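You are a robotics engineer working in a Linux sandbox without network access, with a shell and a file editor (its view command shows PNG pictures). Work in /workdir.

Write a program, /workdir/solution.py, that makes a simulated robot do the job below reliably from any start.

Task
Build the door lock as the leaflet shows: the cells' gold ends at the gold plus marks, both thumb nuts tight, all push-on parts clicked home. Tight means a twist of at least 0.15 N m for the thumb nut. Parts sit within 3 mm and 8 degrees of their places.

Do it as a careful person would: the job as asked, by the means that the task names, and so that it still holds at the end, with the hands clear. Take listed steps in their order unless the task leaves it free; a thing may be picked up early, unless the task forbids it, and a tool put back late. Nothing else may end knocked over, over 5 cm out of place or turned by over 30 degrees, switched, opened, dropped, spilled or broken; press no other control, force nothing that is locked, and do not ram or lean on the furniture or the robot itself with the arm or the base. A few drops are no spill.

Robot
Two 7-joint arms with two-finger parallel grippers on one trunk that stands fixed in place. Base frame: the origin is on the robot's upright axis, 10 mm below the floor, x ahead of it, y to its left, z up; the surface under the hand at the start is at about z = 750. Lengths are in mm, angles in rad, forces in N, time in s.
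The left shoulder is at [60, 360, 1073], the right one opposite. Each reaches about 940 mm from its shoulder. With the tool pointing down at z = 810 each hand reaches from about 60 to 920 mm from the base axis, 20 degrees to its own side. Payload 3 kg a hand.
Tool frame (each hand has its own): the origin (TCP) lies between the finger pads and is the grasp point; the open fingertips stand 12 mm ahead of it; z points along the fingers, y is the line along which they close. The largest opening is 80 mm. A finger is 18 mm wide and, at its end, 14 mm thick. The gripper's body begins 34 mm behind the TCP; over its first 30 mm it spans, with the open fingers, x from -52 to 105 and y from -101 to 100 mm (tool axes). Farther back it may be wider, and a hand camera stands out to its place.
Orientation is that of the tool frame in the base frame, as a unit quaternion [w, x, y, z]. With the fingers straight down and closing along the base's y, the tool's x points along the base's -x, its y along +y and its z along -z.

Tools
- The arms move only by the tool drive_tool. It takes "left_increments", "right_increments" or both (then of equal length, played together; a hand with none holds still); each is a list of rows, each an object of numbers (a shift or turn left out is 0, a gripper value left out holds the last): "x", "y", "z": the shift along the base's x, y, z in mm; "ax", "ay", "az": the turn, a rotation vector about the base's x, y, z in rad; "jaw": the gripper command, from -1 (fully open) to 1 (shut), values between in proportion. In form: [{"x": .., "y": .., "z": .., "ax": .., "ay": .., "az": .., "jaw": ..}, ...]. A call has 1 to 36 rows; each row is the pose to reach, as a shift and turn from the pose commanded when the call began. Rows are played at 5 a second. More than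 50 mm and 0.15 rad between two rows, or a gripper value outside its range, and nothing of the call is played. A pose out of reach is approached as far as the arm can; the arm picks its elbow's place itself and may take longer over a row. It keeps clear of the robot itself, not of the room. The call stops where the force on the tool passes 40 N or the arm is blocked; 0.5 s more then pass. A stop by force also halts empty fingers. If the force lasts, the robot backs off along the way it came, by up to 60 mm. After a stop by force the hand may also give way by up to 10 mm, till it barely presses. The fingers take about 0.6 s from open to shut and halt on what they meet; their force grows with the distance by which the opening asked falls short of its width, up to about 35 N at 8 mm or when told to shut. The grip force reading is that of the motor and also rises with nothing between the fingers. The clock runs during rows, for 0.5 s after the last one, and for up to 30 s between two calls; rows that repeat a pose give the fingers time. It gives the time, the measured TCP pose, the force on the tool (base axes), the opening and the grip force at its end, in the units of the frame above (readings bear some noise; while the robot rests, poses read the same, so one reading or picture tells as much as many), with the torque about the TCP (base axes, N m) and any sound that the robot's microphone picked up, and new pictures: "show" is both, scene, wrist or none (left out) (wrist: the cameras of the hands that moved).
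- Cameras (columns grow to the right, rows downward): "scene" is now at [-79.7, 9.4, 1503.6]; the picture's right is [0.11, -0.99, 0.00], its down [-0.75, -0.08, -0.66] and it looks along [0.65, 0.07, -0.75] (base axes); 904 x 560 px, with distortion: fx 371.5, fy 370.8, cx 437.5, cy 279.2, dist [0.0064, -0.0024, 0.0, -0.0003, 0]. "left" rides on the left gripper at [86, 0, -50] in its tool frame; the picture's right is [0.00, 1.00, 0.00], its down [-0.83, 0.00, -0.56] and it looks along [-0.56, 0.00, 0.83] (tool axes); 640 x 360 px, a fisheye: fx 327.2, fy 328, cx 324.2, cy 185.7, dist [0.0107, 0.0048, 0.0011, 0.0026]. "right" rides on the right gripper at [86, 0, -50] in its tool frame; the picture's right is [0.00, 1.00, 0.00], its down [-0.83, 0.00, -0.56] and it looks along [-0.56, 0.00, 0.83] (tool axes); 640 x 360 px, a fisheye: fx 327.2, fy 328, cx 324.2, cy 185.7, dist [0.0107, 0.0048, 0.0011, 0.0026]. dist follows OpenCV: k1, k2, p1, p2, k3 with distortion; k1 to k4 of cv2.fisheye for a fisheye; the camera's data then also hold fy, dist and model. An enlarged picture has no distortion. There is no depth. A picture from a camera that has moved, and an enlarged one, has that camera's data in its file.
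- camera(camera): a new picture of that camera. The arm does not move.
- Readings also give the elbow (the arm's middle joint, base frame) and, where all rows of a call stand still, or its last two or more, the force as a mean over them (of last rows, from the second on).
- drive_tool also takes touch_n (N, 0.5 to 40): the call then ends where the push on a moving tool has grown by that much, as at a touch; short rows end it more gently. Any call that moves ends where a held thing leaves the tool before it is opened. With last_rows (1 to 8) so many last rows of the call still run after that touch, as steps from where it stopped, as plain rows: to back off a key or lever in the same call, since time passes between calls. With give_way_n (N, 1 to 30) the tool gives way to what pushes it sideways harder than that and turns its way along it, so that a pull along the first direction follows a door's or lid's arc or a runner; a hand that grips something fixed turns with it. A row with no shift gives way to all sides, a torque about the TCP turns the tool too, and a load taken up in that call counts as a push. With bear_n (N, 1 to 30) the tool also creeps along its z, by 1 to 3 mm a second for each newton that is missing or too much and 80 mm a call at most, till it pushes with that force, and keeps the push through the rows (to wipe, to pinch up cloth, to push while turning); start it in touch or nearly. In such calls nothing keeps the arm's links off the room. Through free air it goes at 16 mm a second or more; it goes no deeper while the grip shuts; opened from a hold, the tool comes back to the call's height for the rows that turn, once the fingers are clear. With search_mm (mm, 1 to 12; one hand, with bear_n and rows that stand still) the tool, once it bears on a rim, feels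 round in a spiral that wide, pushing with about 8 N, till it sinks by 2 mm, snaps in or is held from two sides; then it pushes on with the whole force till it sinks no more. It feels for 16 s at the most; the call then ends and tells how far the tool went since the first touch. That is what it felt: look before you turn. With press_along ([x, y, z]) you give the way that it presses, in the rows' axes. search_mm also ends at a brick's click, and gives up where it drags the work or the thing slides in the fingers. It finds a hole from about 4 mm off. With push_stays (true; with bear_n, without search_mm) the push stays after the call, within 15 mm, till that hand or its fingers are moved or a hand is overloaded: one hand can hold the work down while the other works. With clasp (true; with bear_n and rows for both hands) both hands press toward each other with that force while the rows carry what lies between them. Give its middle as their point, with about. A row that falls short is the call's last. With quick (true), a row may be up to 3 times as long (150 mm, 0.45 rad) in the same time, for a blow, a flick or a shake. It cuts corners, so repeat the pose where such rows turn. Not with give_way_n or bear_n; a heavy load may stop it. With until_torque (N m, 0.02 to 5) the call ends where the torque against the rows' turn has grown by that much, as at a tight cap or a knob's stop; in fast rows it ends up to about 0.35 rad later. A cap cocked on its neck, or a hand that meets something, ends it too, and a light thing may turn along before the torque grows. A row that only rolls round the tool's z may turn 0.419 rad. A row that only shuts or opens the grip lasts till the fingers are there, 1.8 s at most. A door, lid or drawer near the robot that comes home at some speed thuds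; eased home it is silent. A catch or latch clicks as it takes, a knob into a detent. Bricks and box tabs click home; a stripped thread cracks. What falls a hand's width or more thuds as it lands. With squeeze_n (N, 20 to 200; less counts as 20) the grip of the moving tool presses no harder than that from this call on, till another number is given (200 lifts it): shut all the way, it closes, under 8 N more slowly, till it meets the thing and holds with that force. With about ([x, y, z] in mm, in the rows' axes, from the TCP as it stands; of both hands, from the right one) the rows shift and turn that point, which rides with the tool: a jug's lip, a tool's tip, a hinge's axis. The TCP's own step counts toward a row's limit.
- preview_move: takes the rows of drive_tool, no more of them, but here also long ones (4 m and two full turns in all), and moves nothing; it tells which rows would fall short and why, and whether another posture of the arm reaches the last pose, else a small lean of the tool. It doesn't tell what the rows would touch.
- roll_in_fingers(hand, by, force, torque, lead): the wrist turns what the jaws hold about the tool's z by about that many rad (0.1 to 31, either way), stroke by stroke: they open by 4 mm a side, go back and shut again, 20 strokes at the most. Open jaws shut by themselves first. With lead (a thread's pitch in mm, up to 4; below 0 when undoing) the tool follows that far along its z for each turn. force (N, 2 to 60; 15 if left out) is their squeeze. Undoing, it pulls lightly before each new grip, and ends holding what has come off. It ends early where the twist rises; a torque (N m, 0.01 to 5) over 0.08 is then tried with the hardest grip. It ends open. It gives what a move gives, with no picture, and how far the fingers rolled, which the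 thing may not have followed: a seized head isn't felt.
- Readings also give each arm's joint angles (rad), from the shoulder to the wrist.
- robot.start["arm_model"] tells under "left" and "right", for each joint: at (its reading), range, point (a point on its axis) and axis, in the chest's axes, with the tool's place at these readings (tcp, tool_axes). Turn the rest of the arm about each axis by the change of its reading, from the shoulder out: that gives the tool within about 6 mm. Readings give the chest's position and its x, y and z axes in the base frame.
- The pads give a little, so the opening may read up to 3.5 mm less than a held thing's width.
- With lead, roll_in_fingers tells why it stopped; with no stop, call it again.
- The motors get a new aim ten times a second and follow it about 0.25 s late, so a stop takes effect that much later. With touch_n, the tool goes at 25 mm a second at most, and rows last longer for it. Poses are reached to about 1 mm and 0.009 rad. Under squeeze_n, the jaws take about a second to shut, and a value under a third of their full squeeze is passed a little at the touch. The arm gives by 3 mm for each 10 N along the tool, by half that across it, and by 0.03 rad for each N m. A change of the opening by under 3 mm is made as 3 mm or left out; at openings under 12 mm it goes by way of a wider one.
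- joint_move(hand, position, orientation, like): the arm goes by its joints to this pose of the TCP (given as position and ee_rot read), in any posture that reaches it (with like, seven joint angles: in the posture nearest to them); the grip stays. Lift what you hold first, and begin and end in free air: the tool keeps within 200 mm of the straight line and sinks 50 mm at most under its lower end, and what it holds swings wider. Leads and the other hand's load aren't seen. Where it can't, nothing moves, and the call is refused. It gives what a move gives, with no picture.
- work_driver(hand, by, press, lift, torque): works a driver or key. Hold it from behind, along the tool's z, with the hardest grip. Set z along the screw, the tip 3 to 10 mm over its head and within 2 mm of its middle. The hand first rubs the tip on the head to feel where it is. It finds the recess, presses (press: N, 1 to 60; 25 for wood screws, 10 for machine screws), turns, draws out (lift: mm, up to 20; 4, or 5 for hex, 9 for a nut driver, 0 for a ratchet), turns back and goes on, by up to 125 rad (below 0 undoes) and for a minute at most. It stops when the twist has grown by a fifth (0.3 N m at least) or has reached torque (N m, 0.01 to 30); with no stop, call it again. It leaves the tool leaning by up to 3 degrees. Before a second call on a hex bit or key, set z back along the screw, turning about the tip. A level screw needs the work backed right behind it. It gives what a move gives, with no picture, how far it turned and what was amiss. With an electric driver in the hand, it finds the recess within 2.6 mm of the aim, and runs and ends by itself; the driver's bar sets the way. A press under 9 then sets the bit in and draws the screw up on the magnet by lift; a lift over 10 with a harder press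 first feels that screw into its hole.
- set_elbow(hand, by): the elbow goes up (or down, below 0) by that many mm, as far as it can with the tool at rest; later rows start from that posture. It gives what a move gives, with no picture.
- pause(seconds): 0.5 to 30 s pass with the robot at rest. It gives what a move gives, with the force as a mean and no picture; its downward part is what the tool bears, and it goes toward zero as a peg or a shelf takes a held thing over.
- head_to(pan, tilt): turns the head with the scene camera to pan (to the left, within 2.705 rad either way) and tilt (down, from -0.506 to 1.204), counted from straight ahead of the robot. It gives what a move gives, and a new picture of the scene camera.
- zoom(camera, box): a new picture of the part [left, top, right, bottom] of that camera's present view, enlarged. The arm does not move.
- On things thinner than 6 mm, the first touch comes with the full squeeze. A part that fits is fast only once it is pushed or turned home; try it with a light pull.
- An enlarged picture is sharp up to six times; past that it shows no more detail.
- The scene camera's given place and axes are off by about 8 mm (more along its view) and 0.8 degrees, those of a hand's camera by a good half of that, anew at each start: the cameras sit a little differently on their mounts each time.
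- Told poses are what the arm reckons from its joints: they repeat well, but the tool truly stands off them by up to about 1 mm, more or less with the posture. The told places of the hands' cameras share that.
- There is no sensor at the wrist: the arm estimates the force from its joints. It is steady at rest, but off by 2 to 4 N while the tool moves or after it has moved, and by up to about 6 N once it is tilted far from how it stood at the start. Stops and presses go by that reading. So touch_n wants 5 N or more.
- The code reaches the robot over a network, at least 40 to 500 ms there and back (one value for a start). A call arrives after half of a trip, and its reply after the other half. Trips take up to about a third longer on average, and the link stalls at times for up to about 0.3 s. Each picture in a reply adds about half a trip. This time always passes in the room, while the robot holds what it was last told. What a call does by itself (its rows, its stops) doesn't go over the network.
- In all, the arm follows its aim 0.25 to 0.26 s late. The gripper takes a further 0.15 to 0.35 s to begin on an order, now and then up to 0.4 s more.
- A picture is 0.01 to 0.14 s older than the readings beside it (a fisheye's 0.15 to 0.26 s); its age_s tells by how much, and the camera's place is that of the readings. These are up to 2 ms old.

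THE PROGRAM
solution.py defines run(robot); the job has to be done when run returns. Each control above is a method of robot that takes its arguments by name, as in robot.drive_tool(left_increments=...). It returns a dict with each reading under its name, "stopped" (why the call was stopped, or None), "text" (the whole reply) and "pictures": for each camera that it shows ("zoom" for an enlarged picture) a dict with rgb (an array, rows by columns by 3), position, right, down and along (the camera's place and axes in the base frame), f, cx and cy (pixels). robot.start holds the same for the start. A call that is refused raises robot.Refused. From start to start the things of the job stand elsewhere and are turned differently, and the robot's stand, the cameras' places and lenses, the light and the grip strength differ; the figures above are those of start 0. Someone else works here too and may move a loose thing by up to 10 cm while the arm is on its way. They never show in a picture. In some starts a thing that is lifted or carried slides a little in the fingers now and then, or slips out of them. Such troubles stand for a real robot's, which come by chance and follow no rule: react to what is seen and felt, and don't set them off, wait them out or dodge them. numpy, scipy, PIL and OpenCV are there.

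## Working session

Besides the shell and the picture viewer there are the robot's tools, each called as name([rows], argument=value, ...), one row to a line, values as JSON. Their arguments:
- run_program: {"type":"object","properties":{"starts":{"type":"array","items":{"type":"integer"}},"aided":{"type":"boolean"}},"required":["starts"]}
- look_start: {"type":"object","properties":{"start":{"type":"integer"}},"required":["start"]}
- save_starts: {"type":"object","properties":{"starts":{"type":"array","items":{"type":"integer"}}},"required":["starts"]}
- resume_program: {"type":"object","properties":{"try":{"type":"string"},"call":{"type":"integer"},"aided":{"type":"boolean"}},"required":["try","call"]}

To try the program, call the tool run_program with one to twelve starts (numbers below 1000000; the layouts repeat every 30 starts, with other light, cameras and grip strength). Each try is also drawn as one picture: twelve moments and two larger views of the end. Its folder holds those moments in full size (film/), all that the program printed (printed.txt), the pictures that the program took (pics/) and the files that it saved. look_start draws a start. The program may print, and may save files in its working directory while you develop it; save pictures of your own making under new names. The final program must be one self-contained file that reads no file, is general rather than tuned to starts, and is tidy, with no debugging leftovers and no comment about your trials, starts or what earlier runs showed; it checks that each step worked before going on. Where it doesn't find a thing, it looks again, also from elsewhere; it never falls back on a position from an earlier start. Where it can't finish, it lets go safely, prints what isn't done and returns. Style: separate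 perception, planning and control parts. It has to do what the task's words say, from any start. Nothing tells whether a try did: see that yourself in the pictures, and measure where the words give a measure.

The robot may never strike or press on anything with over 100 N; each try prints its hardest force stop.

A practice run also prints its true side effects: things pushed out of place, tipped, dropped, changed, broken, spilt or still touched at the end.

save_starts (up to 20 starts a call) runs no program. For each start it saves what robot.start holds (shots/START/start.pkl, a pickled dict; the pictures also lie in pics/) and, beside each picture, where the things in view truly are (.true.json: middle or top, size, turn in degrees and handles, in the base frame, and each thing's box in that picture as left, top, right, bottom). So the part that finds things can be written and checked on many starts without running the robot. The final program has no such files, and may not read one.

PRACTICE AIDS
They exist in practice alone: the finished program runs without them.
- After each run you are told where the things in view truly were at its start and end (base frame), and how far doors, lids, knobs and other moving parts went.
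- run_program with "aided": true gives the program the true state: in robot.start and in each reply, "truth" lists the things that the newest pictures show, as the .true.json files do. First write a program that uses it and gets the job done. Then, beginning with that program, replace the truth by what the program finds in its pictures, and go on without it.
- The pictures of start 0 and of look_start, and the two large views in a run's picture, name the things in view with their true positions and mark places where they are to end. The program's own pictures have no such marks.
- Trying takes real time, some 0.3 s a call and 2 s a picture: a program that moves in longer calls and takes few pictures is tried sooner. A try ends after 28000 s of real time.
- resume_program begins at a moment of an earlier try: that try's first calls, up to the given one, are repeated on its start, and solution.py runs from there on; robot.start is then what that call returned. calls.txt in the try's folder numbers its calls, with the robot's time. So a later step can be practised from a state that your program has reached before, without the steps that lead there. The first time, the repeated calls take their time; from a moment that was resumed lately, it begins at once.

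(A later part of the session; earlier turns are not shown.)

```bash
cd /workdir && cat src/d_view.py src/e_survey.py
```

```text
# =====================================================================================
# Perception
# =====================================================================================

@dataclass
class Camera:
    """How a camera truly sits on its mount, and how white looks to it."""
    mount_error: np.ndarray = field(default_factory=lambda: np.zeros(6))
    white: np.ndarray = field(default_factory=lambda: np.full(3, 230.0))


class View:
    """An enlarged picture, which has no distortion, its camera's pose, and the bodies known to block the sight."""

    def __init__(self, picture, camera, blockers=()):
        axes = np.array([picture["right"], picture["down"], picture["along"]], float).T
        self.told = pose(picture["position"], Rotation.from_matrix(axes).as_matrix())
        self.picture, self.camera, self.blockers = picture, camera, blockers
        self.pose = nudged(self.told, camera.mount_error)
        self.rgb = picture["rgb"]
        self.f = picture["f"]
        self.centre = np.array([picture["cx"], picture["cy"]])
        self.size = np.array(self.rgb.shape[1::-1])

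    @property
    def eye(self):
        return self.pose[:3, 3]

    @cached_property
    def smooth(self):
        return cv2.GaussianBlur(self.rgb.astype(np.float32), (0, 0), 1.0)

    def around(self, point, radius):
        """The part of the view within radius mm of the point."""
        middle, half = np.clip(self.project(point), 0, self.size), radius / self.pixel_size(point) + 8
        (left, top), (right, bottom) = np.clip([middle - half, middle + half], 0, self.size).astype(int)
        cx, cy = self.centre - (left, top)
        return View(dict(self.picture, rgb=self.rgb[top:bottom, left:right], cx=cx, cy=cy), self.camera, self.blockers)

    def behind(self, *bodies):
        return View(self.picture, self.camera, (*self.blockers, *bodies))

    def project(self, points, camera=None):
        local = apply(inverse(self.pose if camera is None else camera), points)
        return local[..., :2] / np.maximum(local[..., 2:], 1.0) * self.f + self.centre

    def on_level(self, pixels, height, up=Z):
        """The points at that height along up which show at the pixels."""
        pixels = (np.asarray(pixels, float) - self.centre) / self.f
        rays = np.concatenate([pixels, np.ones_like(pixels[..., :1])], axis=-1) @ self.pose[:3, :3].T
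        return self.eye + rays * (height - self.eye @ up) / (rays @ up)[..., None]

    def pixel_size(self, points):
        return apply(inverse(self.pose), points)[..., 2] / self.f

    def contains(self, pixels, margin=3):
        return np.all((pixels > margin) & (pixels < self.size - 1 - margin), axis=-1)

    def colours(self, pixels):
        grid = np.atleast_2d(pixels).astype(np.float32)
        grid = grid[None] if grid.ndim == 2 else grid
        found = cv2.remap(self.smooth, grid[..., 0], grid[..., 1], cv2.INTER_LINEAR, borderMode=cv2.BORDER_REPLICATE)
        return found.reshape(*np.shape(pixels)[:-1], 3)

    def shows(self, body, own):
        """Which of these points of the body are in sight."""
        points = body.to_world(own)
        seen = self.contains(self.project(points))
        for blocker, margin in [(blocker, 1.0) for blocker in self.blockers] + [(body, -0.25)]:
            seen[seen] = ~blocker.shape.hides(blocker.to_own(points[seen]), blocker.to_own(self.eye), margin)
        return seen

    def edges_of(self, body, most=2000):
        """The body's edge points in sight: their rows in the shape, own places, pixels and normals in the picture."""
        own, tangent, seen = body.shape.outline(body.to_own(self.eye))
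        seen[seen] = self.shows(body, own[seen])
        rows = np.flatnonzero(seen)
        rows = rows[np.linspace(0, len(rows) - 1, min(most, len(rows))).round().astype(int)]
        own, tangent = own[rows], tangent[rows]
        pixels = self.project(body.to_world(own))
        along = unit(self.project(body.to_world(own + 0.1 * tangent)) - pixels)
        return rows, own, pixels, along[:, ::-1] * (1, -1)


@dataclass
class Matches:
    """Edge points of a body, each with the nearby edge that a view shows."""
    view: View
    rows: np.ndarray
    own: np.ndarray
    normals: np.ndarray
    found: np.ndarray
    weights: np.ndarray
    pixel_size: np.ndarray

    def misses(self, body, camera=None):
        """How far, in mm, each edge point lies off its edge."""
        pixels = self.view.project(body.to_world(self.own), camera)
        return np.sum((pixels - self.found) * self.normals, axis=1) * self.pixel_size


def match_edges(view, body, reach):
    """Searches across each edge of the body, by about reach mm, for a step in colour."""
    rows, own, pixels, normals = view.edges_of(body)
    pixel_size = view.pixel_size(body.to_world(own))
    if len(rows) == 0:
        return Matches(view, rows, own, normals, pixels, np.zeros(0), pixel_size)
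    spread = np.maximum(reach / pixel_size, 1.2)[:, None]
    half = int(min(2 * np.median(spread), 60)) + 3
    steps = np.arange(-half - 1, half + 2)
    track = pixels[:, None] + steps[None, :, None] * normals[:, None]
    along = (normals[:, ::-1] * (1, -1))[:, None]
    profile = sum(view.colours(track + k * along) for k in (-1.5, 0, 1.5)) / 3
    step = np.linalg.norm(profile[:, 2:] - profile[:, :-2], axis=2) / 2
    strength = step / (step + 3.0)
    peak = (step[:, 1:-1] > step[:, :-2]) & (step[:, 1:-1] >= step[:, 2:])
    merit = peak * strength[:, 1:-1] ** 2 * np.exp(-0.5 * (steps[2:-2] / spread) ** 2)
    each, best = np.arange(len(rows)), merit.argmax(axis=1)
    before, top, after = (step[each, best + k] for k in range(3))
    shift = steps[best + 2] + np.clip(0.5 * (after - before) / (2 * top - before - after + 1e-6), -0.5, 0.5)
    found = pixels + shift[:, None] * normals
    weights = strength[each, best + 1] ** 2 * (merit[each, best] > 0.01) * view.contains(found)
    return Matches(view, rows, own, normals, found, weights, pixel_size)


EDGE_NOISE = 0.35      # mm; well above a single point's noise, since neighbours err alike


def robust_step(misses_at, weights, reach, values, spreads, centre=0.0):
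    """One damped Gauss-Newton step on values, which are known beforehand to lie within spreads of centre."""
    spreads = np.asarray(spreads, float)
    misses = misses_at(values)
    slopes = np.array([(misses_at(values + 1e-3 * spread * direction) - misses) / 1e-3
                       for spread, direction in zip(spreads, np.eye(len(values)))]).T
    change = np.zeros(len(values))
    for _ in range(4):
        left = misses + slopes @ change
        weight = weights / (1 + (left / (0.5 * reach)) ** 2) ** 2 / EDGE_NOISE ** 2
        normal = slopes.T @ (slopes * weight[:, None]) + np.eye(len(values))
        change = -np.linalg.solve(normal, slopes.T @ (weight * misses) + (values - centre) / spreads)
    return values + change * spreads


def support(matches, body, tolerance=0.3):
    """The share of the body's edges in sight that the pictures bear out."""
    count = sum(len(m.rows) for m in matches)
    near = [np.abs(m.misses(body)) < np.maximum(tolerance, 1.2 * m.pixel_size) for m in matches]
    return sum(np.sum((m.weights > 0.1) & close) for m, close in zip(matches, near)) / max(count, 20)


def edge_profiles(matches, steps):
    """How clearly an edge runs along each edge point at each step, in mm, across it."""
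    across, along = matches.normals[:, None], matches.normals[:, None, ::-1] * (1, -1)
    track = matches.found[:, None] + (steps / matches.pixel_size[:, None])[..., None] * across
    rise, stray = (np.sum((matches.view.colours(track + way) - matches.view.colours(track - way)) ** 2, axis=2) / 4
                   for way in (across, along))
    whole = rise + stray + 1e-6
    level = 2.0 + 0.5 * gaussian_filter1d(np.sqrt(whole), 3, axis=1)
    return (rise / whole) ** 3 * whole / (whole + level ** 2)


def best_basin(views, moved, change, spreads, scatter):
    """Climbs the edge profiles from many changes scattered round this one, and returns the best that it comes to."""
    body, matches = moved(change), []
    for view in views:
        rows, own, pixels, normals = view.edges_of(body, most=500 // len(views))
        if len(rows):
            matches.append(Matches(view, rows, own, normals, pixels, np.ones(len(rows)), view.pixel_size(body.to_world(own))))
    if not matches:
        return change
    slopes = np.array([np.concatenate([m.misses(moved(change + 1e-3 * step)) for m in matches]) / 1e-3
                       for step in np.diag(spreads)]).T
    doubt = max(scatter * norm(slopes) / np.sqrt(len(slopes)), 1.2)
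    steps = np.linspace(-3.5, 3.5, 81) * doubt
    pitch, apart = steps[1] - steps[0], steps[:, None] - steps
    profiles = np.vstack([edge_profiles(m, steps) for m in matches])
    trials = scatter * np.random.default_rng(0).normal(size=(300, len(spreads))) * np.linspace(0, 1.5, 300)[:, None]

    def read(table):
        return table[np.arange(len(table)), np.clip(np.round(trials @ slopes.T / pitch).astype(int) + 40, 0, 80)]

    for blur in np.geomspace(0.8 * doubt, max(0.25, 1.3 * pitch), 12):
        kernel = np.exp(-0.5 * (apart / blur) ** 2) * pitch / (2.5 * blur)
        strength = profiles @ kernel
        pull = profiles @ (kernel * apart) / (strength + 0.05)
        trust = 50 / (len(slopes) * blur ** 2)
        normal = 0.6 * trust * slopes.T @ slopes + np.eye(len(spreads))
        trials += np.linalg.solve(normal, (trust * read(pull) @ slopes - trials - change / spreads).T).T
    merit = 150 * read(strength).mean(axis=1) - 0.5 * np.sum((trials + change / spreads) ** 2, axis=1)
    return change + trials[merit.argmax()] * spreads


def fit_body(views, body, spreads, frame=None):
    """Moves the body onto its edges in the views. Returns the body and its support.

    It may shift and turn by about spreads, along and about the axes of frame. A seventh spread frees its size.
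    """
    frame = pose(body.position) if frame is None else frame
    in_frame = inverse(frame) @ body.pose

    def moved(change):
        return Body(body.shape, nudged(frame, change) @ in_frame, body.scale * (1 + sum(change[6:])))

    spreads, change = np.array(spreads, float), np.zeros(len(spreads))
    for scatter in (1.0, 0.4):
        change = best_basin(views, moved, change, spreads, scatter)
    for reach in (0.6, 0.4, 0.3, 0.3):
        matches = [match_edges(view, moved(change), reach) for view in views]
        change = robust_step(lambda c: np.concatenate([m.misses(moved(c)) for m in matches]),
                             np.concatenate([m.weights for m in matches]), reach, change, spreads)
    return moved(change), support(matches, moved(change))


class EdgeMap:
    """How clearly each place of a view lies on an edge of each direction, at a coarser pixel size."""
    DIRECTIONS = 8

    def __init__(self, view, shrink, reach):
        self.view, self.shrink = view, max(shrink, 1.0)
        self.reach = int(reach / self.shrink) + 1
        image = cv2.GaussianBlur(view.rgb.astype(np.float32), (0, 0), max(0.5 * self.shrink, 0.8))
        image = cv2.resize(image, None, fx=1 / self.shrink, fy=1 / self.shrink, interpolation=cv2.INTER_LINEAR)
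        across, down = (cv2.Scharr(image, cv2.CV_32F, *order) / 32 for order in ((1, 0), (0, 1)))
        whole = np.sqrt(np.sum(across ** 2 + down ** 2, axis=2)) + 1e-6
        level = 3.0 + 0.6 * cv2.GaussianBlur(whole, (0, 0), 2.5)
        layers = []
        for angle in np.arange(self.DIRECTIONS) * np.pi / self.DIRECTIONS:
            part = np.linalg.norm(across * np.cos(angle) + down * np.sin(angle), axis=2)
            layers.append(np.pad((part / whole) ** 8 * whole ** 2 / (whole ** 2 + level ** 2), (self.reach, self.reach + 2)))
        self.layers = np.array(layers, np.float32)

    def scan(self, body, up):
        """Slides the body, at right angles to up, as far as the reach. Returns the best score and the body there."""
        _, own, pixels, normals = self.view.edges_of(body, most=160)
        if len(pixels) < 12:
            return 0.0, body
        cells = np.round((pixels + 0.5) / self.shrink - 0.5).astype(int)
        layer = np.round(np.arctan2(normals[:, 1], normals[:, 0]) / np.pi * self.DIRECTIONS).astype(int)
        side = 2 * self.reach + 1
        total = np.zeros((side, side), np.float32)
        for k, (u, v) in zip(layer % self.DIRECTIONS, cells):
            total += self.layers[k, v:v + side, u:u + side]
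        v, u = np.unravel_index(total.argmax(), total.shape)
        middle = body.to_world(own.mean(axis=0))
        pixel = self.view.project(middle) + (np.array([u, v]) - self.reach) * self.shrink
        return total[v, u] / len(pixels), body.at(shifted(body.pose, self.view.on_level(pixel, middle @ up, up) - middle))


def search_level(view, bodies, radius, grain=0.7, up=Z):
    """Tries each body, slid on its level by up to radius mm. Returns (score, body) pairs, the best first."""
    pixel_size = view.pixel_size(bodies[0].middle)
    edge_map = EdgeMap(view, grain / pixel_size, radius / pixel_size)
    return sorted((edge_map.scan(body, up) for body in bodies), key=lambda found: -found[0])


# Ranges of hue (degrees), saturation and brightness.
COLOURS = {"red": ((-25, 18), (0.45, 1), (0.25, 2)), "gold": ((14, 65), (0.36, 1), (0.2, 2)),
           "green": ((85, 178), (0.3, 1), (0.15, 2)), "blue": ((180, 250), (0.36, 1), (0.35, 2)),
           "black": ((-30, 330), (0, 0.45), (0, 0.42)), "grey": ((-30, 330), (0, 0.3), (0.25, 2)),
           "white": ((-30, 330), (0, 0.25), (0.72, 2))}


def has_colour(rgb, names):
    """Which of the pixels, 0 to 1 with white at 1, have one of the named colours."""
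    hsv = cv2.cvtColor(np.float32(rgb).reshape(1, -1, 3), cv2.COLOR_RGB2HSV).reshape(rgb.shape)
    hsv[..., 0] = (hsv[..., 0] + 30) % 360 - 30
    ranges = [np.transpose(COLOURS[name]) for name in names]
    return np.any([np.all((hsv >= low) & (hsv <= high), axis=-1) for low, high in ranges], axis=0)


def colours_on(view, body, places):
    """The colours of those of the body's places that are in sight, with white at 1."""
    colours = view.colours(view.project(body.to_world(places))) / view.camera.white
    return colours[view.shows(body, places)]


def colour_match(view, kind, body):
    """The share of the kind's patches that show their colour where the body is."""
    seen = {name: colours_on(view, body, places) for name, places in kind.patches.items()}
    return np.mean([np.mean(has_colour(colours, [name])) for name, colours in seen.items() if len(colours)] or 0.0)


@dataclass(eq=False)
class Part:
    """A thing of a known kind, and how well its edges and colours were borne out when it was seen."""
    kind: Kind
    body: Body
    support: float = 1.0
    colour: float = 1.0

    @property
    def merit(self):
        return self.support + 0.7 * self.colour


def spot(view, kind, guesses, radius, spreads=(3, 3, 1, 0.002, 0.002, 0.1)):
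    """The best sighting of the kind, turned any way, within radius of one of the guessed bodies."""
    size = guesses[0].radius
    view = view.around(guesses[0].middle, 1.1 * size + radius)
    grain = max(0.8, size / 35)
    count = int(kind.repeat * size / (4 * grain)) + 1
    yaws = kind.repeat * wrap(np.arange(count) / count, 1)
    ranked = search_level(view, [guess.at(guess.pose @ flat_pose(0, 0, 0, yaw)) for guess in guesses for yaw in yaws],
                          radius, grain)[:12]
    ranked.sort(key=lambda found: -found[0] - 0.3 * colour_match(view, kind, found[1]))
    fits = [fit_body([view], body, spreads) for _, body in ranked[:2]]
    return max((Part(kind, body, share, colour_match(view, kind, body)) for body, share in fits), key=lambda part: part.merit)


def stitch(pictures):
    """Joins enlarged pictures of one camera into one picture."""
    focal = pictures[0]["f"]
    spans = [(np.array([(0, 0), p["rgb"].shape[1::-1]]) - (p["cx"], p["cy"])) * focal / p["f"] for p in pictures]
    low, high = np.min(spans, axis=(0, 1)), np.max(spans, axis=(0, 1))
    size = tuple(int(length) for length in high - low)
    rgb = np.zeros((size[1], size[0], 3), np.uint8)
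    for picture, span in zip(pictures, spans):
        matrix = np.c_[np.eye(2) * focal / picture["f"], span[0] - low]
        cv2.warpAffine(picture["rgb"], matrix, size, rgb, borderMode=cv2.BORDER_TRANSPARENT)
    return dict(pictures[0], rgb=rgb, cx=-low[0], cy=-low[1])


def regions(mask, least=30):
    """The pixels of each connected region of the mask, the largest first."""
    _, labels, stats, _ = cv2.connectedComponentsWithStats(mask.astype(np.uint8), connectivity=4)
    found = [np.argwhere(labels[top:top + height, left:left + width] == label)[:, ::-1] + (left, top)
             for label, (left, top, width, height, area) in enumerate(stats) if label and area >= least]
    return sorted(found, key=len, reverse=True)


def hull_mask(pixels, shape):
    hull = cv2.convexHull(np.round(pixels).astype(np.int32))
    return cv2.fillConvexPoly(np.zeros(shape, np.uint8), hull, 1).astype(bool)


class Survey:
    """The table as the head's camera shows it: where it is bare, and what lies on it."""
    SHRINK = 2

    def __init__(self, view, level):
        self.view, self.level = view, level
        rgb = cv2.GaussianBlur(view.rgb, (0, 0), 1.2)[::self.SHRINK, ::self.SHRINK].astype(np.float32)
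        brightness = rgb.min(axis=2)
        view.camera.white = np.median(rgb[brightness >= np.percentile(brightness, 97)], axis=0)
        self.rgb = rgb / view.camera.white
        contrast = self._contrast(rgb)
        bare = np.linalg.norm(contrast, axis=2) < 1
        self.shadow = (contrast[..., 0] < 0) & (np.linalg.norm(contrast * (0.25, 0.6, 0.6), axis=2) < 1)
        rim = cv2.convexHull(regions(cv2.erode(bare.astype(np.uint8), np.ones((7, 7))))[0])[:, 0]
        self.table, self.table_rim = hull_mask(rim, bare.shape), self._on_table(rim)
        self.unexplained = self.table & ~bare
        self.leaflet = self._leaflet()

    @staticmethod
    def _contrast(rgb):
        """How each pixel differs in brightness and tint from the table, whose tone changes slowly across the picture."""
        red, green, blue = np.log(rgb + 12).transpose(2, 0, 1)
        tone = np.dstack([(red + green + blue) / 0.66, (blue - red) / 0.1, (2 * green - red - blue) / 0.1])
        height, width = red.shape
        usual = np.median(tone[height // 3:height * 3 // 4, width // 3:width * 2 // 3], axis=(0, 1))
        for limit in (1.5, 1.2, 1.0):
            bare = np.linalg.norm(tone - usual, axis=2) < limit
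            sums = cv2.resize(np.dstack([tone * bare[..., None], bare]), None, fx=0.125, fy=0.125, interpolation=cv2.INTER_AREA)
            sums = cv2.resize(cv2.GaussianBlur(sums, (0, 0), 4), (width, height))
            usual = sums[..., :3] / (sums[..., 3:] + 1e-6)
        return tone - usual

    def _on_table(self, pixels, height=0.0):
        return self.view.on_level(np.asarray(pixels) * self.SHRINK, self.level + height)

    def _leaflet(self):
        """A wall over the leaflet's lower edge, as a list of no or one body."""
        papers = regions(self.unexplained & has_colour(self.rgb, ["white"]), least=1500)
        if not papers:
            return []
        columns = np.unique(papers[0][:, 0])
        rim = np.array([(column, papers[0][papers[0][:, 0] == column, 1].max()) for column in columns])
        half = len(rim) // 2
        slope = np.median((rim[-half:, 1] - rim[:half, 1]) / (rim[-half:, 0] - rim[:half, 0]))
        line = slope * columns + np.median(rim[:, 1] - slope * columns)
        ends = np.c_[columns, line + 3][np.abs(rim[:, 1] - line) < 2][[0, -1]]
        above = papers[0][papers[0][:, 1] < np.interp(papers[0][:, 0], columns, line)]
        self._explain(np.vstack([above, ends]))
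        left, right = self._on_table(ends)
        wall = Shape().box(0, 150, -3, norm(left - right) + 3, 0, 360, show="")
        return [Body(wall, flat_pose(*right, np.arctan2(right[0] - left[0], left[1] - right[1])))]

    def _explain(self, pixels):
        self.unexplained &= cv2.dilate(hull_mask(pixels, self.table.shape).astype(np.uint8), np.ones((5, 5))) == 0

    def _outline(self, body):
        return self.view.project(body.to_world(body.shape.outline(body.to_own(self.view.eye))[0])) / self.SHRINK

    def _sightings(self, kind, scales):
        """The best sighting of the kind in each region that has its colours and is large enough."""
        mask = np.zeros(self.table.shape, np.uint8)
        mask[self.unexplained] = has_colour(self.rgb[self.unexplained], kind.patches)
        model = Body(kind.shape, np.eye(4), np.mean(scales))
        spreads = (5, 5, 0.1, 0.002, 0.002, 0.1, 1e-4 + np.ptp(scales) / 3)
        for region in regions(cv2.morphologyEx(mask, cv2.MORPH_CLOSE, np.ones((3, 3)))):
            points = self._on_table(region, model.middle[2])
            guess = pose((points.min(axis=0) + points.max(axis=0)) / 2 - model.middle * Z)
            outline = np.float32(self._outline(model.at(guess)))
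            colours = self.rgb[region[:, 1], region[:, 0]]
            if len(region) < 0.3 * cv2.contourArea(cv2.convexHull(outline)):
                continue
            if not all(has_colour(colours, [name]).any() for name in kind.patches):
                continue
            surplus = cv2.minEnclosingCircle(np.float32(region))[1] - cv2.minEnclosingCircle(outline)[1]
            radius = abs(surplus) * self.SHRINK * self.view.pixel_size(guess[:3, 3]) + norm(model.middle[:2]) + 6
            yield spot(self.view, kind, [Body(kind.shape, guess, scale) for scale in scales], radius, spreads)

    def find(self, kinds, scales):
        """A part of each of the kinds that shows, upright or lying; a kind may be listed several times."""
        wanted, found = list(kinds), []
        looks = list(dict.fromkeys(kinds)) + [kind for kind in LYING if kind.upright in kinds]
        sightings = [part for kind in looks for part in self._sightings(kind, scales)]
        for part in sorted(sightings, key=lambda part: -part.merit):
            outline, kind = self._outline(part.body), part.kind.upright or part.kind
            free = np.mean(self.unexplained[hull_mask(outline, self.table.shape)])
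            if kind in wanted and part.merit > 0.9 and free > 0.5:
                wanted.remove(kind)
                found.append(part)
                self._explain(outline)
        return found

    def clutter(self, height=14):
        """A box round each thing that is still unexplained."""
        boxes, mask = [], np.uint8(self.unexplained & ~self.shadow)
        for region in regions(cv2.morphologyEx(mask, cv2.MORPH_OPEN, np.ones((5, 5))), 60):
            (x, y), (length, width), angle = cv2.minAreaRect(np.float32(self._on_table(region, height / 3)[:, :2]))
            shape = Shape().box(-length / 2, length / 2, -width / 2, width / 2, 0, height, show="")
            boxes.append(Body(shape, flat_pose(x, y, self.level, np.radians(angle))))
        return boxes
```

```bash
cd /workdir && cat src/f_calib.py src/g_scene.py src/h_reach.py
```

```text
def lock_on(view, body, radius):
    """The edge matches of a body whose place in the view is only roughly known, or None."""
    middle = body.to_world(view.edges_of(body)[1].mean(axis=0))
    toward = view.eye - middle
    guesses = [body.at(shifted(body.pose, toward * share)) for share in np.arange(-0.1, 0.101, 0.02)]
    grain = norm(toward) / 120
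    frame = pose(middle, view.pose[:3, :3])
    fits = [fit_body([view], guess, (grain, grain, 3 * grain, 0.01, 0.01, 0.012), frame)
            for _, guess in search_level(view, guesses, radius, grain, frame[:3, 2])[:3]]
    best, share = max(fits, key=lambda fit: fit[1])
    return match_edges(view, best, 0.3) if share > 0.55 else None


MOUNT_SPREADS = np.array((5, 5, 8, 0.008, 0.008, 0.008))
POSTURE_SPREADS = (0.4, 0.4, 0.4, 0.002, 0.002, 0.002)


def fit_mount(on_fingers, fingers, on_case, case):
    """How a hand's camera truly sits, from matches on its own fingers and on the case. Returns that and the case."""
    def case_at(values):
        return Body(case.shape, nudged(case.pose, values[6:12]), case.scale * (1 + values[12]))

    def misses_at(values):
        postures = values[13:].reshape(-1, 6)
        body = case_at(values)
        return np.concatenate([m.misses(fingers, nudged(m.view.told, values)) for m in on_fingers] +
                              [m.misses(body, nudged(nudged(m.view.told, values), posture))
                               for m, posture in zip(on_case, postures)])

    spreads = np.r_[MOUNT_SPREADS, 30, 30, 15, 0.001, 0.001, 0.05, 0.03, POSTURE_SPREADS * len(on_case)]
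    values = np.zeros(len(spreads))
    weights = np.concatenate([matches.weights for matches in on_fingers + on_case])
    for reach in (100, 30, 3, 1, 0.5, 0.5):
        values = robust_step(misses_at, weights, reach, values, spreads)
    return values[:6], case_at(values)


def fit_head_mount(view, seen, case):
    """How the head's camera truly sits, from where it saw the case and where that is known to be."""
    matches, values = match_edges(view, seen, 1.0), np.zeros(6)
    for reach in (100, 30, 3, 1, 1):
        values = robust_step(lambda error: matches.misses(case, nudged(view.told, error)),
                             0.1 * matches.weights, reach, values, 1.7 * MOUNT_SPREADS)
    return values


def grey_of(view, case):
    """The colour of the case's floor, by which one camera's white is carried over to another."""
    return np.median(colours_on(view, case, CASE.patches["grey"]), axis=0)


def plus_ends(views, case):
    """For each cell's row, whether its gold plus mark is toward the case's +y (1) or -y (-1)."""
    def gold(x, end):
        places = np.add(grid(range(-6, 7), range(-5, 6), FLOOR), (x, CELL_MIDDLE + end * MARK_OFFSET, 0))
        return np.sum(has_colour(np.vstack([np.zeros(3), *(colours_on(view, case, places) for view in views)]), ["gold"]))

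    return [1 if gold(x, 1) > gold(x, -1) else -1 for x in CELL_ROWS]


def foot_first(view, sensor):
    """The lying sensor, turned so that its foot is at the end where a view from the side shows the chamfer's crease."""
    def crease(end):
        along = end * (SENSOR_LENGTH / 2 - SENSOR_CHAMFER + np.arange(-0.9, 0.7, 0.1))
        places = np.array([[(x, y, SENSOR_RADIUS + np.sqrt(SENSOR_RADIUS ** 2 - y ** 2)) for x in along]
                           for y in np.linspace(0, 4, 9) * np.sign(sensor.to_own(view.eye)[1])])
        profile = np.log(view.colours(view.project(sensor.to_world(places))).sum(axis=(0, 2)))
        fall = profile[:-3] - profile[3:]
        return np.max(fall[3:-3] - np.maximum(fall[:-6], fall[6:]))

    return sensor if crease(-1) > crease(1) else sensor.at(sensor.pose @ flat_pose(0, 0, 0, np.pi))


class Scene:
    """What is known of the table: the lock as far as it is built, the loose parts, and all else that stands there."""

    def __init__(self):
        self.level, self.scale = 750.0, None
        self.lock = None
        self.seats, self.filled = [], {}        # filled holds the yaw in the case of each seated part
        self.loose, self.clutter, self.leaflet, self.table_rim = [], [], [], None

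    def lock_kind(self):
        """The case together with the parts in it."""
        members, patches = [], {}
        placed = [(seat.kind, flat_pose(*seat.place[:3], yaw)) for seat, yaw in self.filled.items()]
        for kind, frame in [(CASE, np.eye(4))] + placed:
            members.append(kind.shape.placed(frame))
            for name in CASE.patches:
                patches.setdefault(name, []).extend(apply(frame, np.reshape(kind.patches.get(name, []), (-1, 3))))
        return replace(CASE, shape=Group(members), patches=patches)

    def fill(self, seat, yaw):
        """Notes that the seat holds its part at that yaw, or with None that it is empty."""
        self.filled = {s: angle for s, angle in {**self.filled, seat: yaw}.items() if angle is not None}
        self.lock.kind = self.lock_kind()
        self.lock.body = replace(self.lock.body, shape=self.lock.kind.shape)

    def seated(self, seat):
        """The body of the part that fills the seat."""
        lock = self.lock.body
        place = flat_pose(*np.multiply(seat.place[:3], lock.scale), self.filled[seat])
        return Body(seat.kind.shape, lock.pose @ place, lock.scale)

    def neighbours(self, seat):
        """The bodies of the lock other than the seat's own part."""
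        return [replace(self.lock.body, shape=CASE.shape)] + [self.seated(other) for other in self.filled if other is not seat]

    def take_in(self, view):
        """Finds everything anew in a view of the whole table. Returns whether the lock showed."""
        survey = Survey(view, self.level)
        scales = [self.scale] if self.scale else (0.92, 0.96, 1, 1.04, 1.08)
        locks = survey.find([self.lock_kind()], scales)
        wanted = [seat.kind for seat in self.seats if seat not in self.filled]
        covers = [kind for kind in wanted if kind in (GEAR_COVER, CELL_COVER)]
        self.loose = survey.find(covers, scales) + survey.find([kind for kind in wanted if kind not in covers], scales)
        self.clutter, self.leaflet, self.table_rim = survey.clutter(), survey.leaflet, survey.table_rim
        self.lock = locks[0] if locks else self.lock
        return bool(locks)

    def parts_for(self, seat):
        return [part for part in self.loose if seat.kind in (part.kind, part.kind.upright)]

    def bodies(self, but=None):
        return [part.body for part in [self.lock] + self.loose if part is not but] + self.clutter + self.leaflet

    def around(self, part):
        """The bodies that a hand at the part has to mind; what the part rests on is below the fingers."""
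        outline = part.body.to_world(part.body.shape.edges[:, :3])
        return [body for body in self.bodies() if body not in self.clutter or body.distance(outline) > 5]

# =====================================================================================
# Planning
# =====================================================================================

class Reach:
    """The tool poses that an arm can take, and paths that keep within them."""
    UPPER_ARM, FOREARM, WRIST_OFFSET, HAND_LENGTH = 326.6, 392.8, 88.0, 207.0
    FOREARM_BEND = 0.211        # between the forearm's axis and the line from the elbow to the wrist
    EASY_DISTANCE = 560.0       # of the hand from the shoulder, seen from above
    TWIST_RANGE = 2.72          # of the last joint, either way from its middle

    def __init__(self, side):
        self.shoulder = np.array([60.0, 360.0 * side, 1073.0])
        self.middle_twist = -0.785 * side

    def coordinates(self, tool):
        """Distance and azimuth from the shoulder, height, twist of the last joint, and lean sideways and inward."""
        x, y, _ = tool[:3, 3] - self.shoulder
        azimuth = np.arctan2(y, x)
        twist = wrap(heading_of(tool) - azimuth - self.middle_twist)
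        return np.r_[np.hypot(x, y), azimuth, tool[2, 3], twist, turn(-Z * azimuth) @ lean_of(tool)]

    def tool_at(self, coordinates):
        distance, azimuth, height, twist = coordinates[:4]
        x, y, _ = self.shoulder + distance * direction(azimuth)
        return tool_pose((x, y, height), azimuth + self.middle_twist + twist, turn(Z * azimuth) @ coordinates[4:])

    def azimuth(self, point):
        return np.arctan2(point[1] - self.shoulder[1], point[0] - self.shoulder[0])

    def twisted(self, point, twist):
        """The upright tool at the point, with the last joint so far from its middle."""
        return tool_pose(point, self.azimuth(point) + self.middle_twist + twist)

    def path(self, start, end, step=40.0):
        """Poses from start to end, swinging round the shoulder."""
        first, last = self.coordinates(start), self.coordinates(end)
        change = last - first
        length = norm([change[0], change[1] * max(first[0], last[0]), change[2]])
        angle = abs(change[1] + change[3]) + norm(change[4:])
        count = int(max(length / step, angle / 0.14) + 0.999)
        return [self.tool_at(first + change * (k + 1) / count) for k in range(count)]

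    def distance(self, points):
        return np.linalg.norm((points - self.shoulder)[..., :2], axis=-1)

    def spans(self, points, spare=0.0):
        """Which of these points on the table the upright hand gets to."""
        return np.abs(self.distance(points) - self.EASY_DISTANCE) < 220 - spare

    def allows(self, tool, spare=0.0):
        axis = tool[:3, 2]
        flange = tool[:3, 3] - self.HAND_LENGTH * axis - self.shoulder
        wrist = flange - self.WRIST_OFFSET * unit(flange - (flange @ axis) * axis)
        stretch = norm(wrist)
        if not 235 + spare < stretch < 717 - spare:
            return False
        fold = np.arccos((self.FOREARM ** 2 + stretch ** 2 - self.UPPER_ARM ** 2) / (2 * self.FOREARM * stretch))
        wrist_bend = np.arccos(wrist @ axis / stretch) - fold - self.FOREARM_BEND
        twist, sideways = np.abs(self.coordinates(tool)[3:5])
        return min(wrist_bend + 0.5, 1.95 - wrist_bend, 0.62 - sideways, self.TWIST_RANGE - twist - 0.8 * sideways) > spare / 100



@lru_cache
def hand_points(opening):
    """Points on the hand's surface, in the tool's frame."""
    points = []
    for z in (FINGERTIP, 8, 3, -3, -10, -18, -26):
        thickness, half_width = 14.2 + 0.27 * (FINGERTIP - z), 8.8 + 0.04 * (FINGERTIP - z)
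        ys = opening / 2 + np.linspace(0, thickness, 6)
        points += grid(np.linspace(-half_width, half_width, 7), np.r_[ys, -ys], z)
    for x0, x1, half_width, zs in ((-32, 32, 101, (-34, -70, -105)), (40, 105, 25, (-36, -80)),
                                   (-52, -40, 30, (-58, -100)), (-55, 55, 55, (-130, -260))):
        for z in zs:
            points += grid(np.linspace(x0, x1, 6), np.linspace(-half_width, half_width, half_width // 6), z)
    return np.array(points)


class Floorplan:
    """The table from above: how far each place is from the nearest thing or from the table's edge."""
    PITCH, CORNER, SIZE = 4.0, (100, -800), (400, 230)

    def __init__(self, table_rim, bodies):
        free = hull_mask(self._cells(table_rim), self.SIZE)
        for body in bodies:
            free &= ~hull_mask(self._cells(body.corners), self.SIZE)
        self.room = cv2.distanceTransform(np.pad(np.uint8(free)[1:-1, 1:-1], 1), cv2.DIST_L2, 5) * self.PITCH

    def _cells(self, points):
        return (points[..., :2] - self.CORNER) / self.PITCH

    def room_at(self, points):
        cells = np.clip(np.round(self._cells(points)).astype(int), 0, np.subtract(self.SIZE[::-1], 1))
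        return self.room[cells[..., 1], cells[..., 0]]


@dataclass(eq=False)
class Grip:
    pose: np.ndarray        # of the tool, in the part's frame
    width: float


def grips_of(part, leans=(0.0,)):
    """The ways to take the part, with the hand leaning by each of these angles about the line along which it closes."""
    kind, scale = part.kind, part.body.scale
    count = 24 if kind.symmetry == ROUND or kind.width == kind.length else 4
    for hold, k, lean in product(kind.holds, range(count), leans):
        width = (kind.length if k % 2 else kind.width) * scale
        height = kind.tips * scale + 5 * np.cos(lean) + 8.8 * abs(np.sin(lean))
        pivot = tool_pose((*np.multiply(hold, scale), height), FULL_TURN * k / count)
        if width:
            yield Grip(nudged(pivot, np.r_[0, 0, 0, Y * lean]) @ pose(Z * (5 - FINGERTIP)), width)


STAND_UP_LEANS = (0.44, 0.94)      # before and after; the hand can lean no farther over the table


def stand_up_grip(part):
    """A grip near the top end of a lying rod, the hand leaning toward that end."""
    rotation = turn(Y * STAND_UP_LEANS[0]) @ turn(Z * np.pi) @ DOWN
    lowest_corner = (part.body.shape.corners[:, 0].max() * part.body.scale + 1.3, 0, 1.3)
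    return Grip(pose(lowest_corner - rotation @ (8.8, 0, 12.3), rotation), part.kind.width * part.body.scale)


def stood_up(part):
    """The pose of a lying rod that has been turned nearly upright, with its foot on the origin. It drops into plumb."""
    low, high = part.body.shape.corners.min(axis=0) * part.body.scale, part.body.shape.corners.max(axis=0) * part.body.scale
    rotation, radius = turn(-Y * sum(STAND_UP_LEANS)), high[2] / 2
    return pose(Z * radius * np.cos(sum(STAND_UP_LEANS)) - rotation @ (low[0], 0, radius), rotation)


@dataclass
class Move:
    """One arm takes a part with one grip to a goal: its seat, or else a place on the table."""
    reach: Reach
    part: Part
    grip: Grip
    goal: np.ndarray
    cost: float
    seat: Seat = None


TAKING_GAP, LEAVING_GAP = 14, 6     # by how much the fingers are wider than the part
HOVER = 55                          # the height from which a hand looks at what it is to take


class Planner:
    def __init__(self, scene, reaches):
        self.scene, self.reaches = scene, reaches
        self.strains = {}

    def clearances(self, tool, opening, bodies):
        points = apply(tool, hand_points(round(opening)))
        near = [body for body in bodies if norm((body.middle - tool[:3, 3])[:2]) < body.radius + 220]
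        return np.array([min(points[:, 2].min() - self.scene.level + 1, FAR)] + [body.distance(points) for body in near])

    def strain(self, reach, tool, opening, bodies):
        """How awkward a pose of the hand is: infinite where the arm falls short or the hand would hit something."""
        key = reach, round(opening), len(bodies), np.round(tool * 100).astype(int).tobytes()
        if key not in self.strains:
            self.strains[key] = np.inf
            if reach.allows(tool, spare=5) and (gaps := self.clearances(tool, opening, bodies)).min() > 0.3:
                distance, _, _, twist, *lean = reach.coordinates(tool)
                self.strains[key] = (np.sum(4 / (gaps + 0.5) - 4 / (gaps.max() + 0.5)) + (twist / 3) ** 4 + 2 * norm(lean) +
                                     ((distance - reach.EASY_DISTANCE) / 300) ** 2 + (not reach.allows(tool, spare=20)))
        return self.strains[key]

    def best_move(self, part, grips, goals, seat=None):
        """The easiest move of the part with one of the grips to one of the goals, or None."""
        here, there, moves = self.scene.around(part), self.scene.bodies(but=part), []
        for reach in self.reaches:
            takes = [(self.strain(reach, part.body.pose @ grip.pose, grip.width + TAKING_GAP, here), grip) for grip in grips]
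            takes = sorted((take for take in takes if take[0] < np.inf), key=lambda take: take[0])
            for (taking, grip), goal in product(takes[:8], goals):
                leaving = self.strain(reach, goal @ grip.pose, grip.width + LEAVING_GAP, there)
                if leaving < np.inf:
                    roll = reach.coordinates(goal @ grip.pose)[3] - reach.coordinates(part.body.pose @ grip.pose)[3]
                    moves.append(Move(reach, part, grip, goal, taking + leaving + 0.1 * abs(roll), seat))
        return min(moves, key=lambda move: move.cost, default=None)

    def places(self, part, room):
        """Poses for the part on the bare table, within reach; near ones with that much room round them come first."""
        body, floorplan = part.body, Floorplan(self.scene.table_rim, self.scene.bodies(but=part))
        low, high = body.shape.corners.min(axis=0) * body.scale, body.shape.corners.max(axis=0) * body.scale
        footprint = np.array(grid(np.linspace(low[0], high[0], 9), np.linspace(low[1], high[1], 7), 0))
        points = np.array(grid(range(280, 760, 20), range(-600, 601, 20), self.scene.level))
        points = points[np.any([reach.spans(points, 40) for reach in self.reaches], axis=0)]
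        turns = wrap(np.arange(1 if part.kind.symmetry == ROUND else 12) * FULL_TURN / 12)
        yaws = yaw_of(body.pose) + turns
        rooms = np.array([floorplan.room_at(points[:, None] + footprint @ turn(Z * yaw).T).min(axis=1) for yaw in yaws])
        costs = np.linalg.norm(points - body.position, axis=1) + body.radius * np.abs(turns)[:, None]
        costs += 12 * np.maximum(room - rooms, 0)
        for k, i in zip(*np.unravel_index(costs.argsort(axis=None), costs.shape)):
            if rooms[k, i] > room / 3:
                yield flat_pose(*points[i], yaws[k])

    def seating_move(self, part, seat):
        repeat = seat.kind.repeat or FULL_TURN / 24
        place = seat.pose_in(self.scene.lock.body)
        goals = [place @ flat_pose(0, 0, seat.short, k * repeat) for k in range(round(FULL_TURN / repeat))]
        return self.best_move(part, list(grips_of(part)), goals, seat)

    def stand_up_move(self, part):
        grips, tilted = [stand_up_grip(part)], stood_up(part)
        if self.best_move(part, grips, [part.body.pose]):
            moves = (self.best_move(part, grips, [place @ tilted]) for place in islice(self.places(part, 70), 0, 6000, 7))
            return min(islice(filter(None, moves), 40), key=lambda move: move.cost, default=None)

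    def table_move(self, part, places):
        """A move of the part to the first of the places that it can be taken to, or None."""
        grips = list(grips_of(part, (0, 0.25, -0.25, 0.45, 0.7)))
        if self.best_move(part, grips, [part.body.pose]):
            return next(filter(None, (self.best_move(part, grips, [place]) for place in islice(places, 200))), None)

    def next_move(self, part, seat):
        """The move that takes the part to its seat, or else to where that becomes possible."""
        def onward_from(place):
            body, part.body = part.body, part.body.at(place)
            move = self.stand_up_move(part) if part.kind.upright else self.seating_move(part, seat)
            part.body = body
            return move

        places = list(self.places(part, 60))
        places = places[:60] + places[60::len(places) // 150 * 2 + 1]
        return onward_from(part.body.pose) or self.table_move(part, filter(onward_from, places))

    def lock_move(self):
        """A move of the lock to where both arms can work on it, or failing that one of them; None if it is there."""
        lock = self.scene.lock
        for enough in (all, any):
            def suits(place, spare=20):
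                seats = lock.body.at(place).to_world([seat.place[:3] for seat in self.scene.seats])
                sweep = (seats[:, None] + ring(100 + spare, 20, 16)).reshape(-1, 3)
                return (enough(reach.spans(seats, spare).all() for reach in self.reaches) and
                        all(wall.distance(sweep) >= FAR for wall in self.scene.leaflet))

            if suits(lock.body.pose, spare=0):
                return None
            if move := self.table_move(lock, filter(suits, self.places(lock, 45))):
                return move

    def aside(self, reach, part, held, grip):
        """A place on the table where the part can be put down as it is held, or None."""
        body, part.body = part.body, held.at(flat_pose(*held.position[:2], self.scene.level, yaw_of(held.pose)))
        places, part.body = list(self.places(part, 60)), body
        bodies = self.scene.bodies(but=part)
        return next((place for place in places if self.strain(reach, place @ grip.pose, grip.width + TAKING_GAP, bodies) < np.inf), None)

    def pose_over(self, point):
        """The arm that gets its shut fingertips to the point most easily, and the pose for that."""
        options = [(reach, reach.twisted(point + Z * (FINGERTIP + 1), twist)) for reach in self.reaches for twist in np.arange(-6, 7) / 4]
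        return min(options, key=lambda option: self.strain(*option, 0, self.scene.bodies()))

    def viewpoint(self, reach, point, height, headings=None):
        """The easiest pose from which the hand looks at the point from that height, with its strain."""
        azimuth = reach.azimuth(point)
        headings = azimuth + np.array([0, -0.8, 0.8]) if headings is None else headings
        tools = [tool_pose(point, heading, lean * direction(azimuth - np.pi / 2)) @ pose((0.675 * height - 52, 0, -height))
                 for heading in headings for lean in (0, 0.2, 0.4, 0.6)]
        return min(((self.strain(reach, tool, 80, self.scene.bodies()), tool) for tool in tools), key=lambda pair: pair[0])

    def route(self, reach, start, end, floor, load=()):
        """Way points from start to end: up, across clear of the leaflet with hand and load above floor, and down."""
        def track(points):
            return [points[0]] + [tool for a, b in zip(points, points[1:]) for tool in reach.path(a, b)]

        options, outline = [], np.vstack([hand_points(80), *load])
        for limit in (1000, 740, 680, 620, 560, 500):
            drawn_in = [reach.tool_at(np.r_[min(where[0], limit), where[1:]]) for where in map(reach.coordinates, (start, end))]
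            height = floor - min(np.min(outline @ tool[2, :3]) for tool in track(drawn_in))
            points = [shifted(tool, Z * max(height - tool[2, 3], 0)) for tool in (start, *drawn_in, end)]
            faults = sum((not reach.allows(tool)) + 5 * np.sum(FAR - self.clearances(tool, 80, self.scene.leaflet)[1:])
                         for tool in track(points))
            options.append((faults, points + [end]))
            if not faults:
                break
        return min(options, key=lambda option: option[0])[1]

    def carrying_floor(self, reach, start, end, part):
        """How high the part's underside has to be to pass over what stands between start and end."""
        track = np.array([tool[:2, 3] for tool in [start] + reach.path(start, end, 20)])
        below = [body for body in self.scene.bodies(but=part) if body not in self.scene.leaflet and
                 np.linalg.norm(track - body.middle[:2], axis=1).min() < body.radius + 1.4 * part.body.radius + 100]
        return max([self.scene.level + 12] + [body.corners[:, 2].max() for body in below]) + 6 + 0.1 * part.body.radius
```

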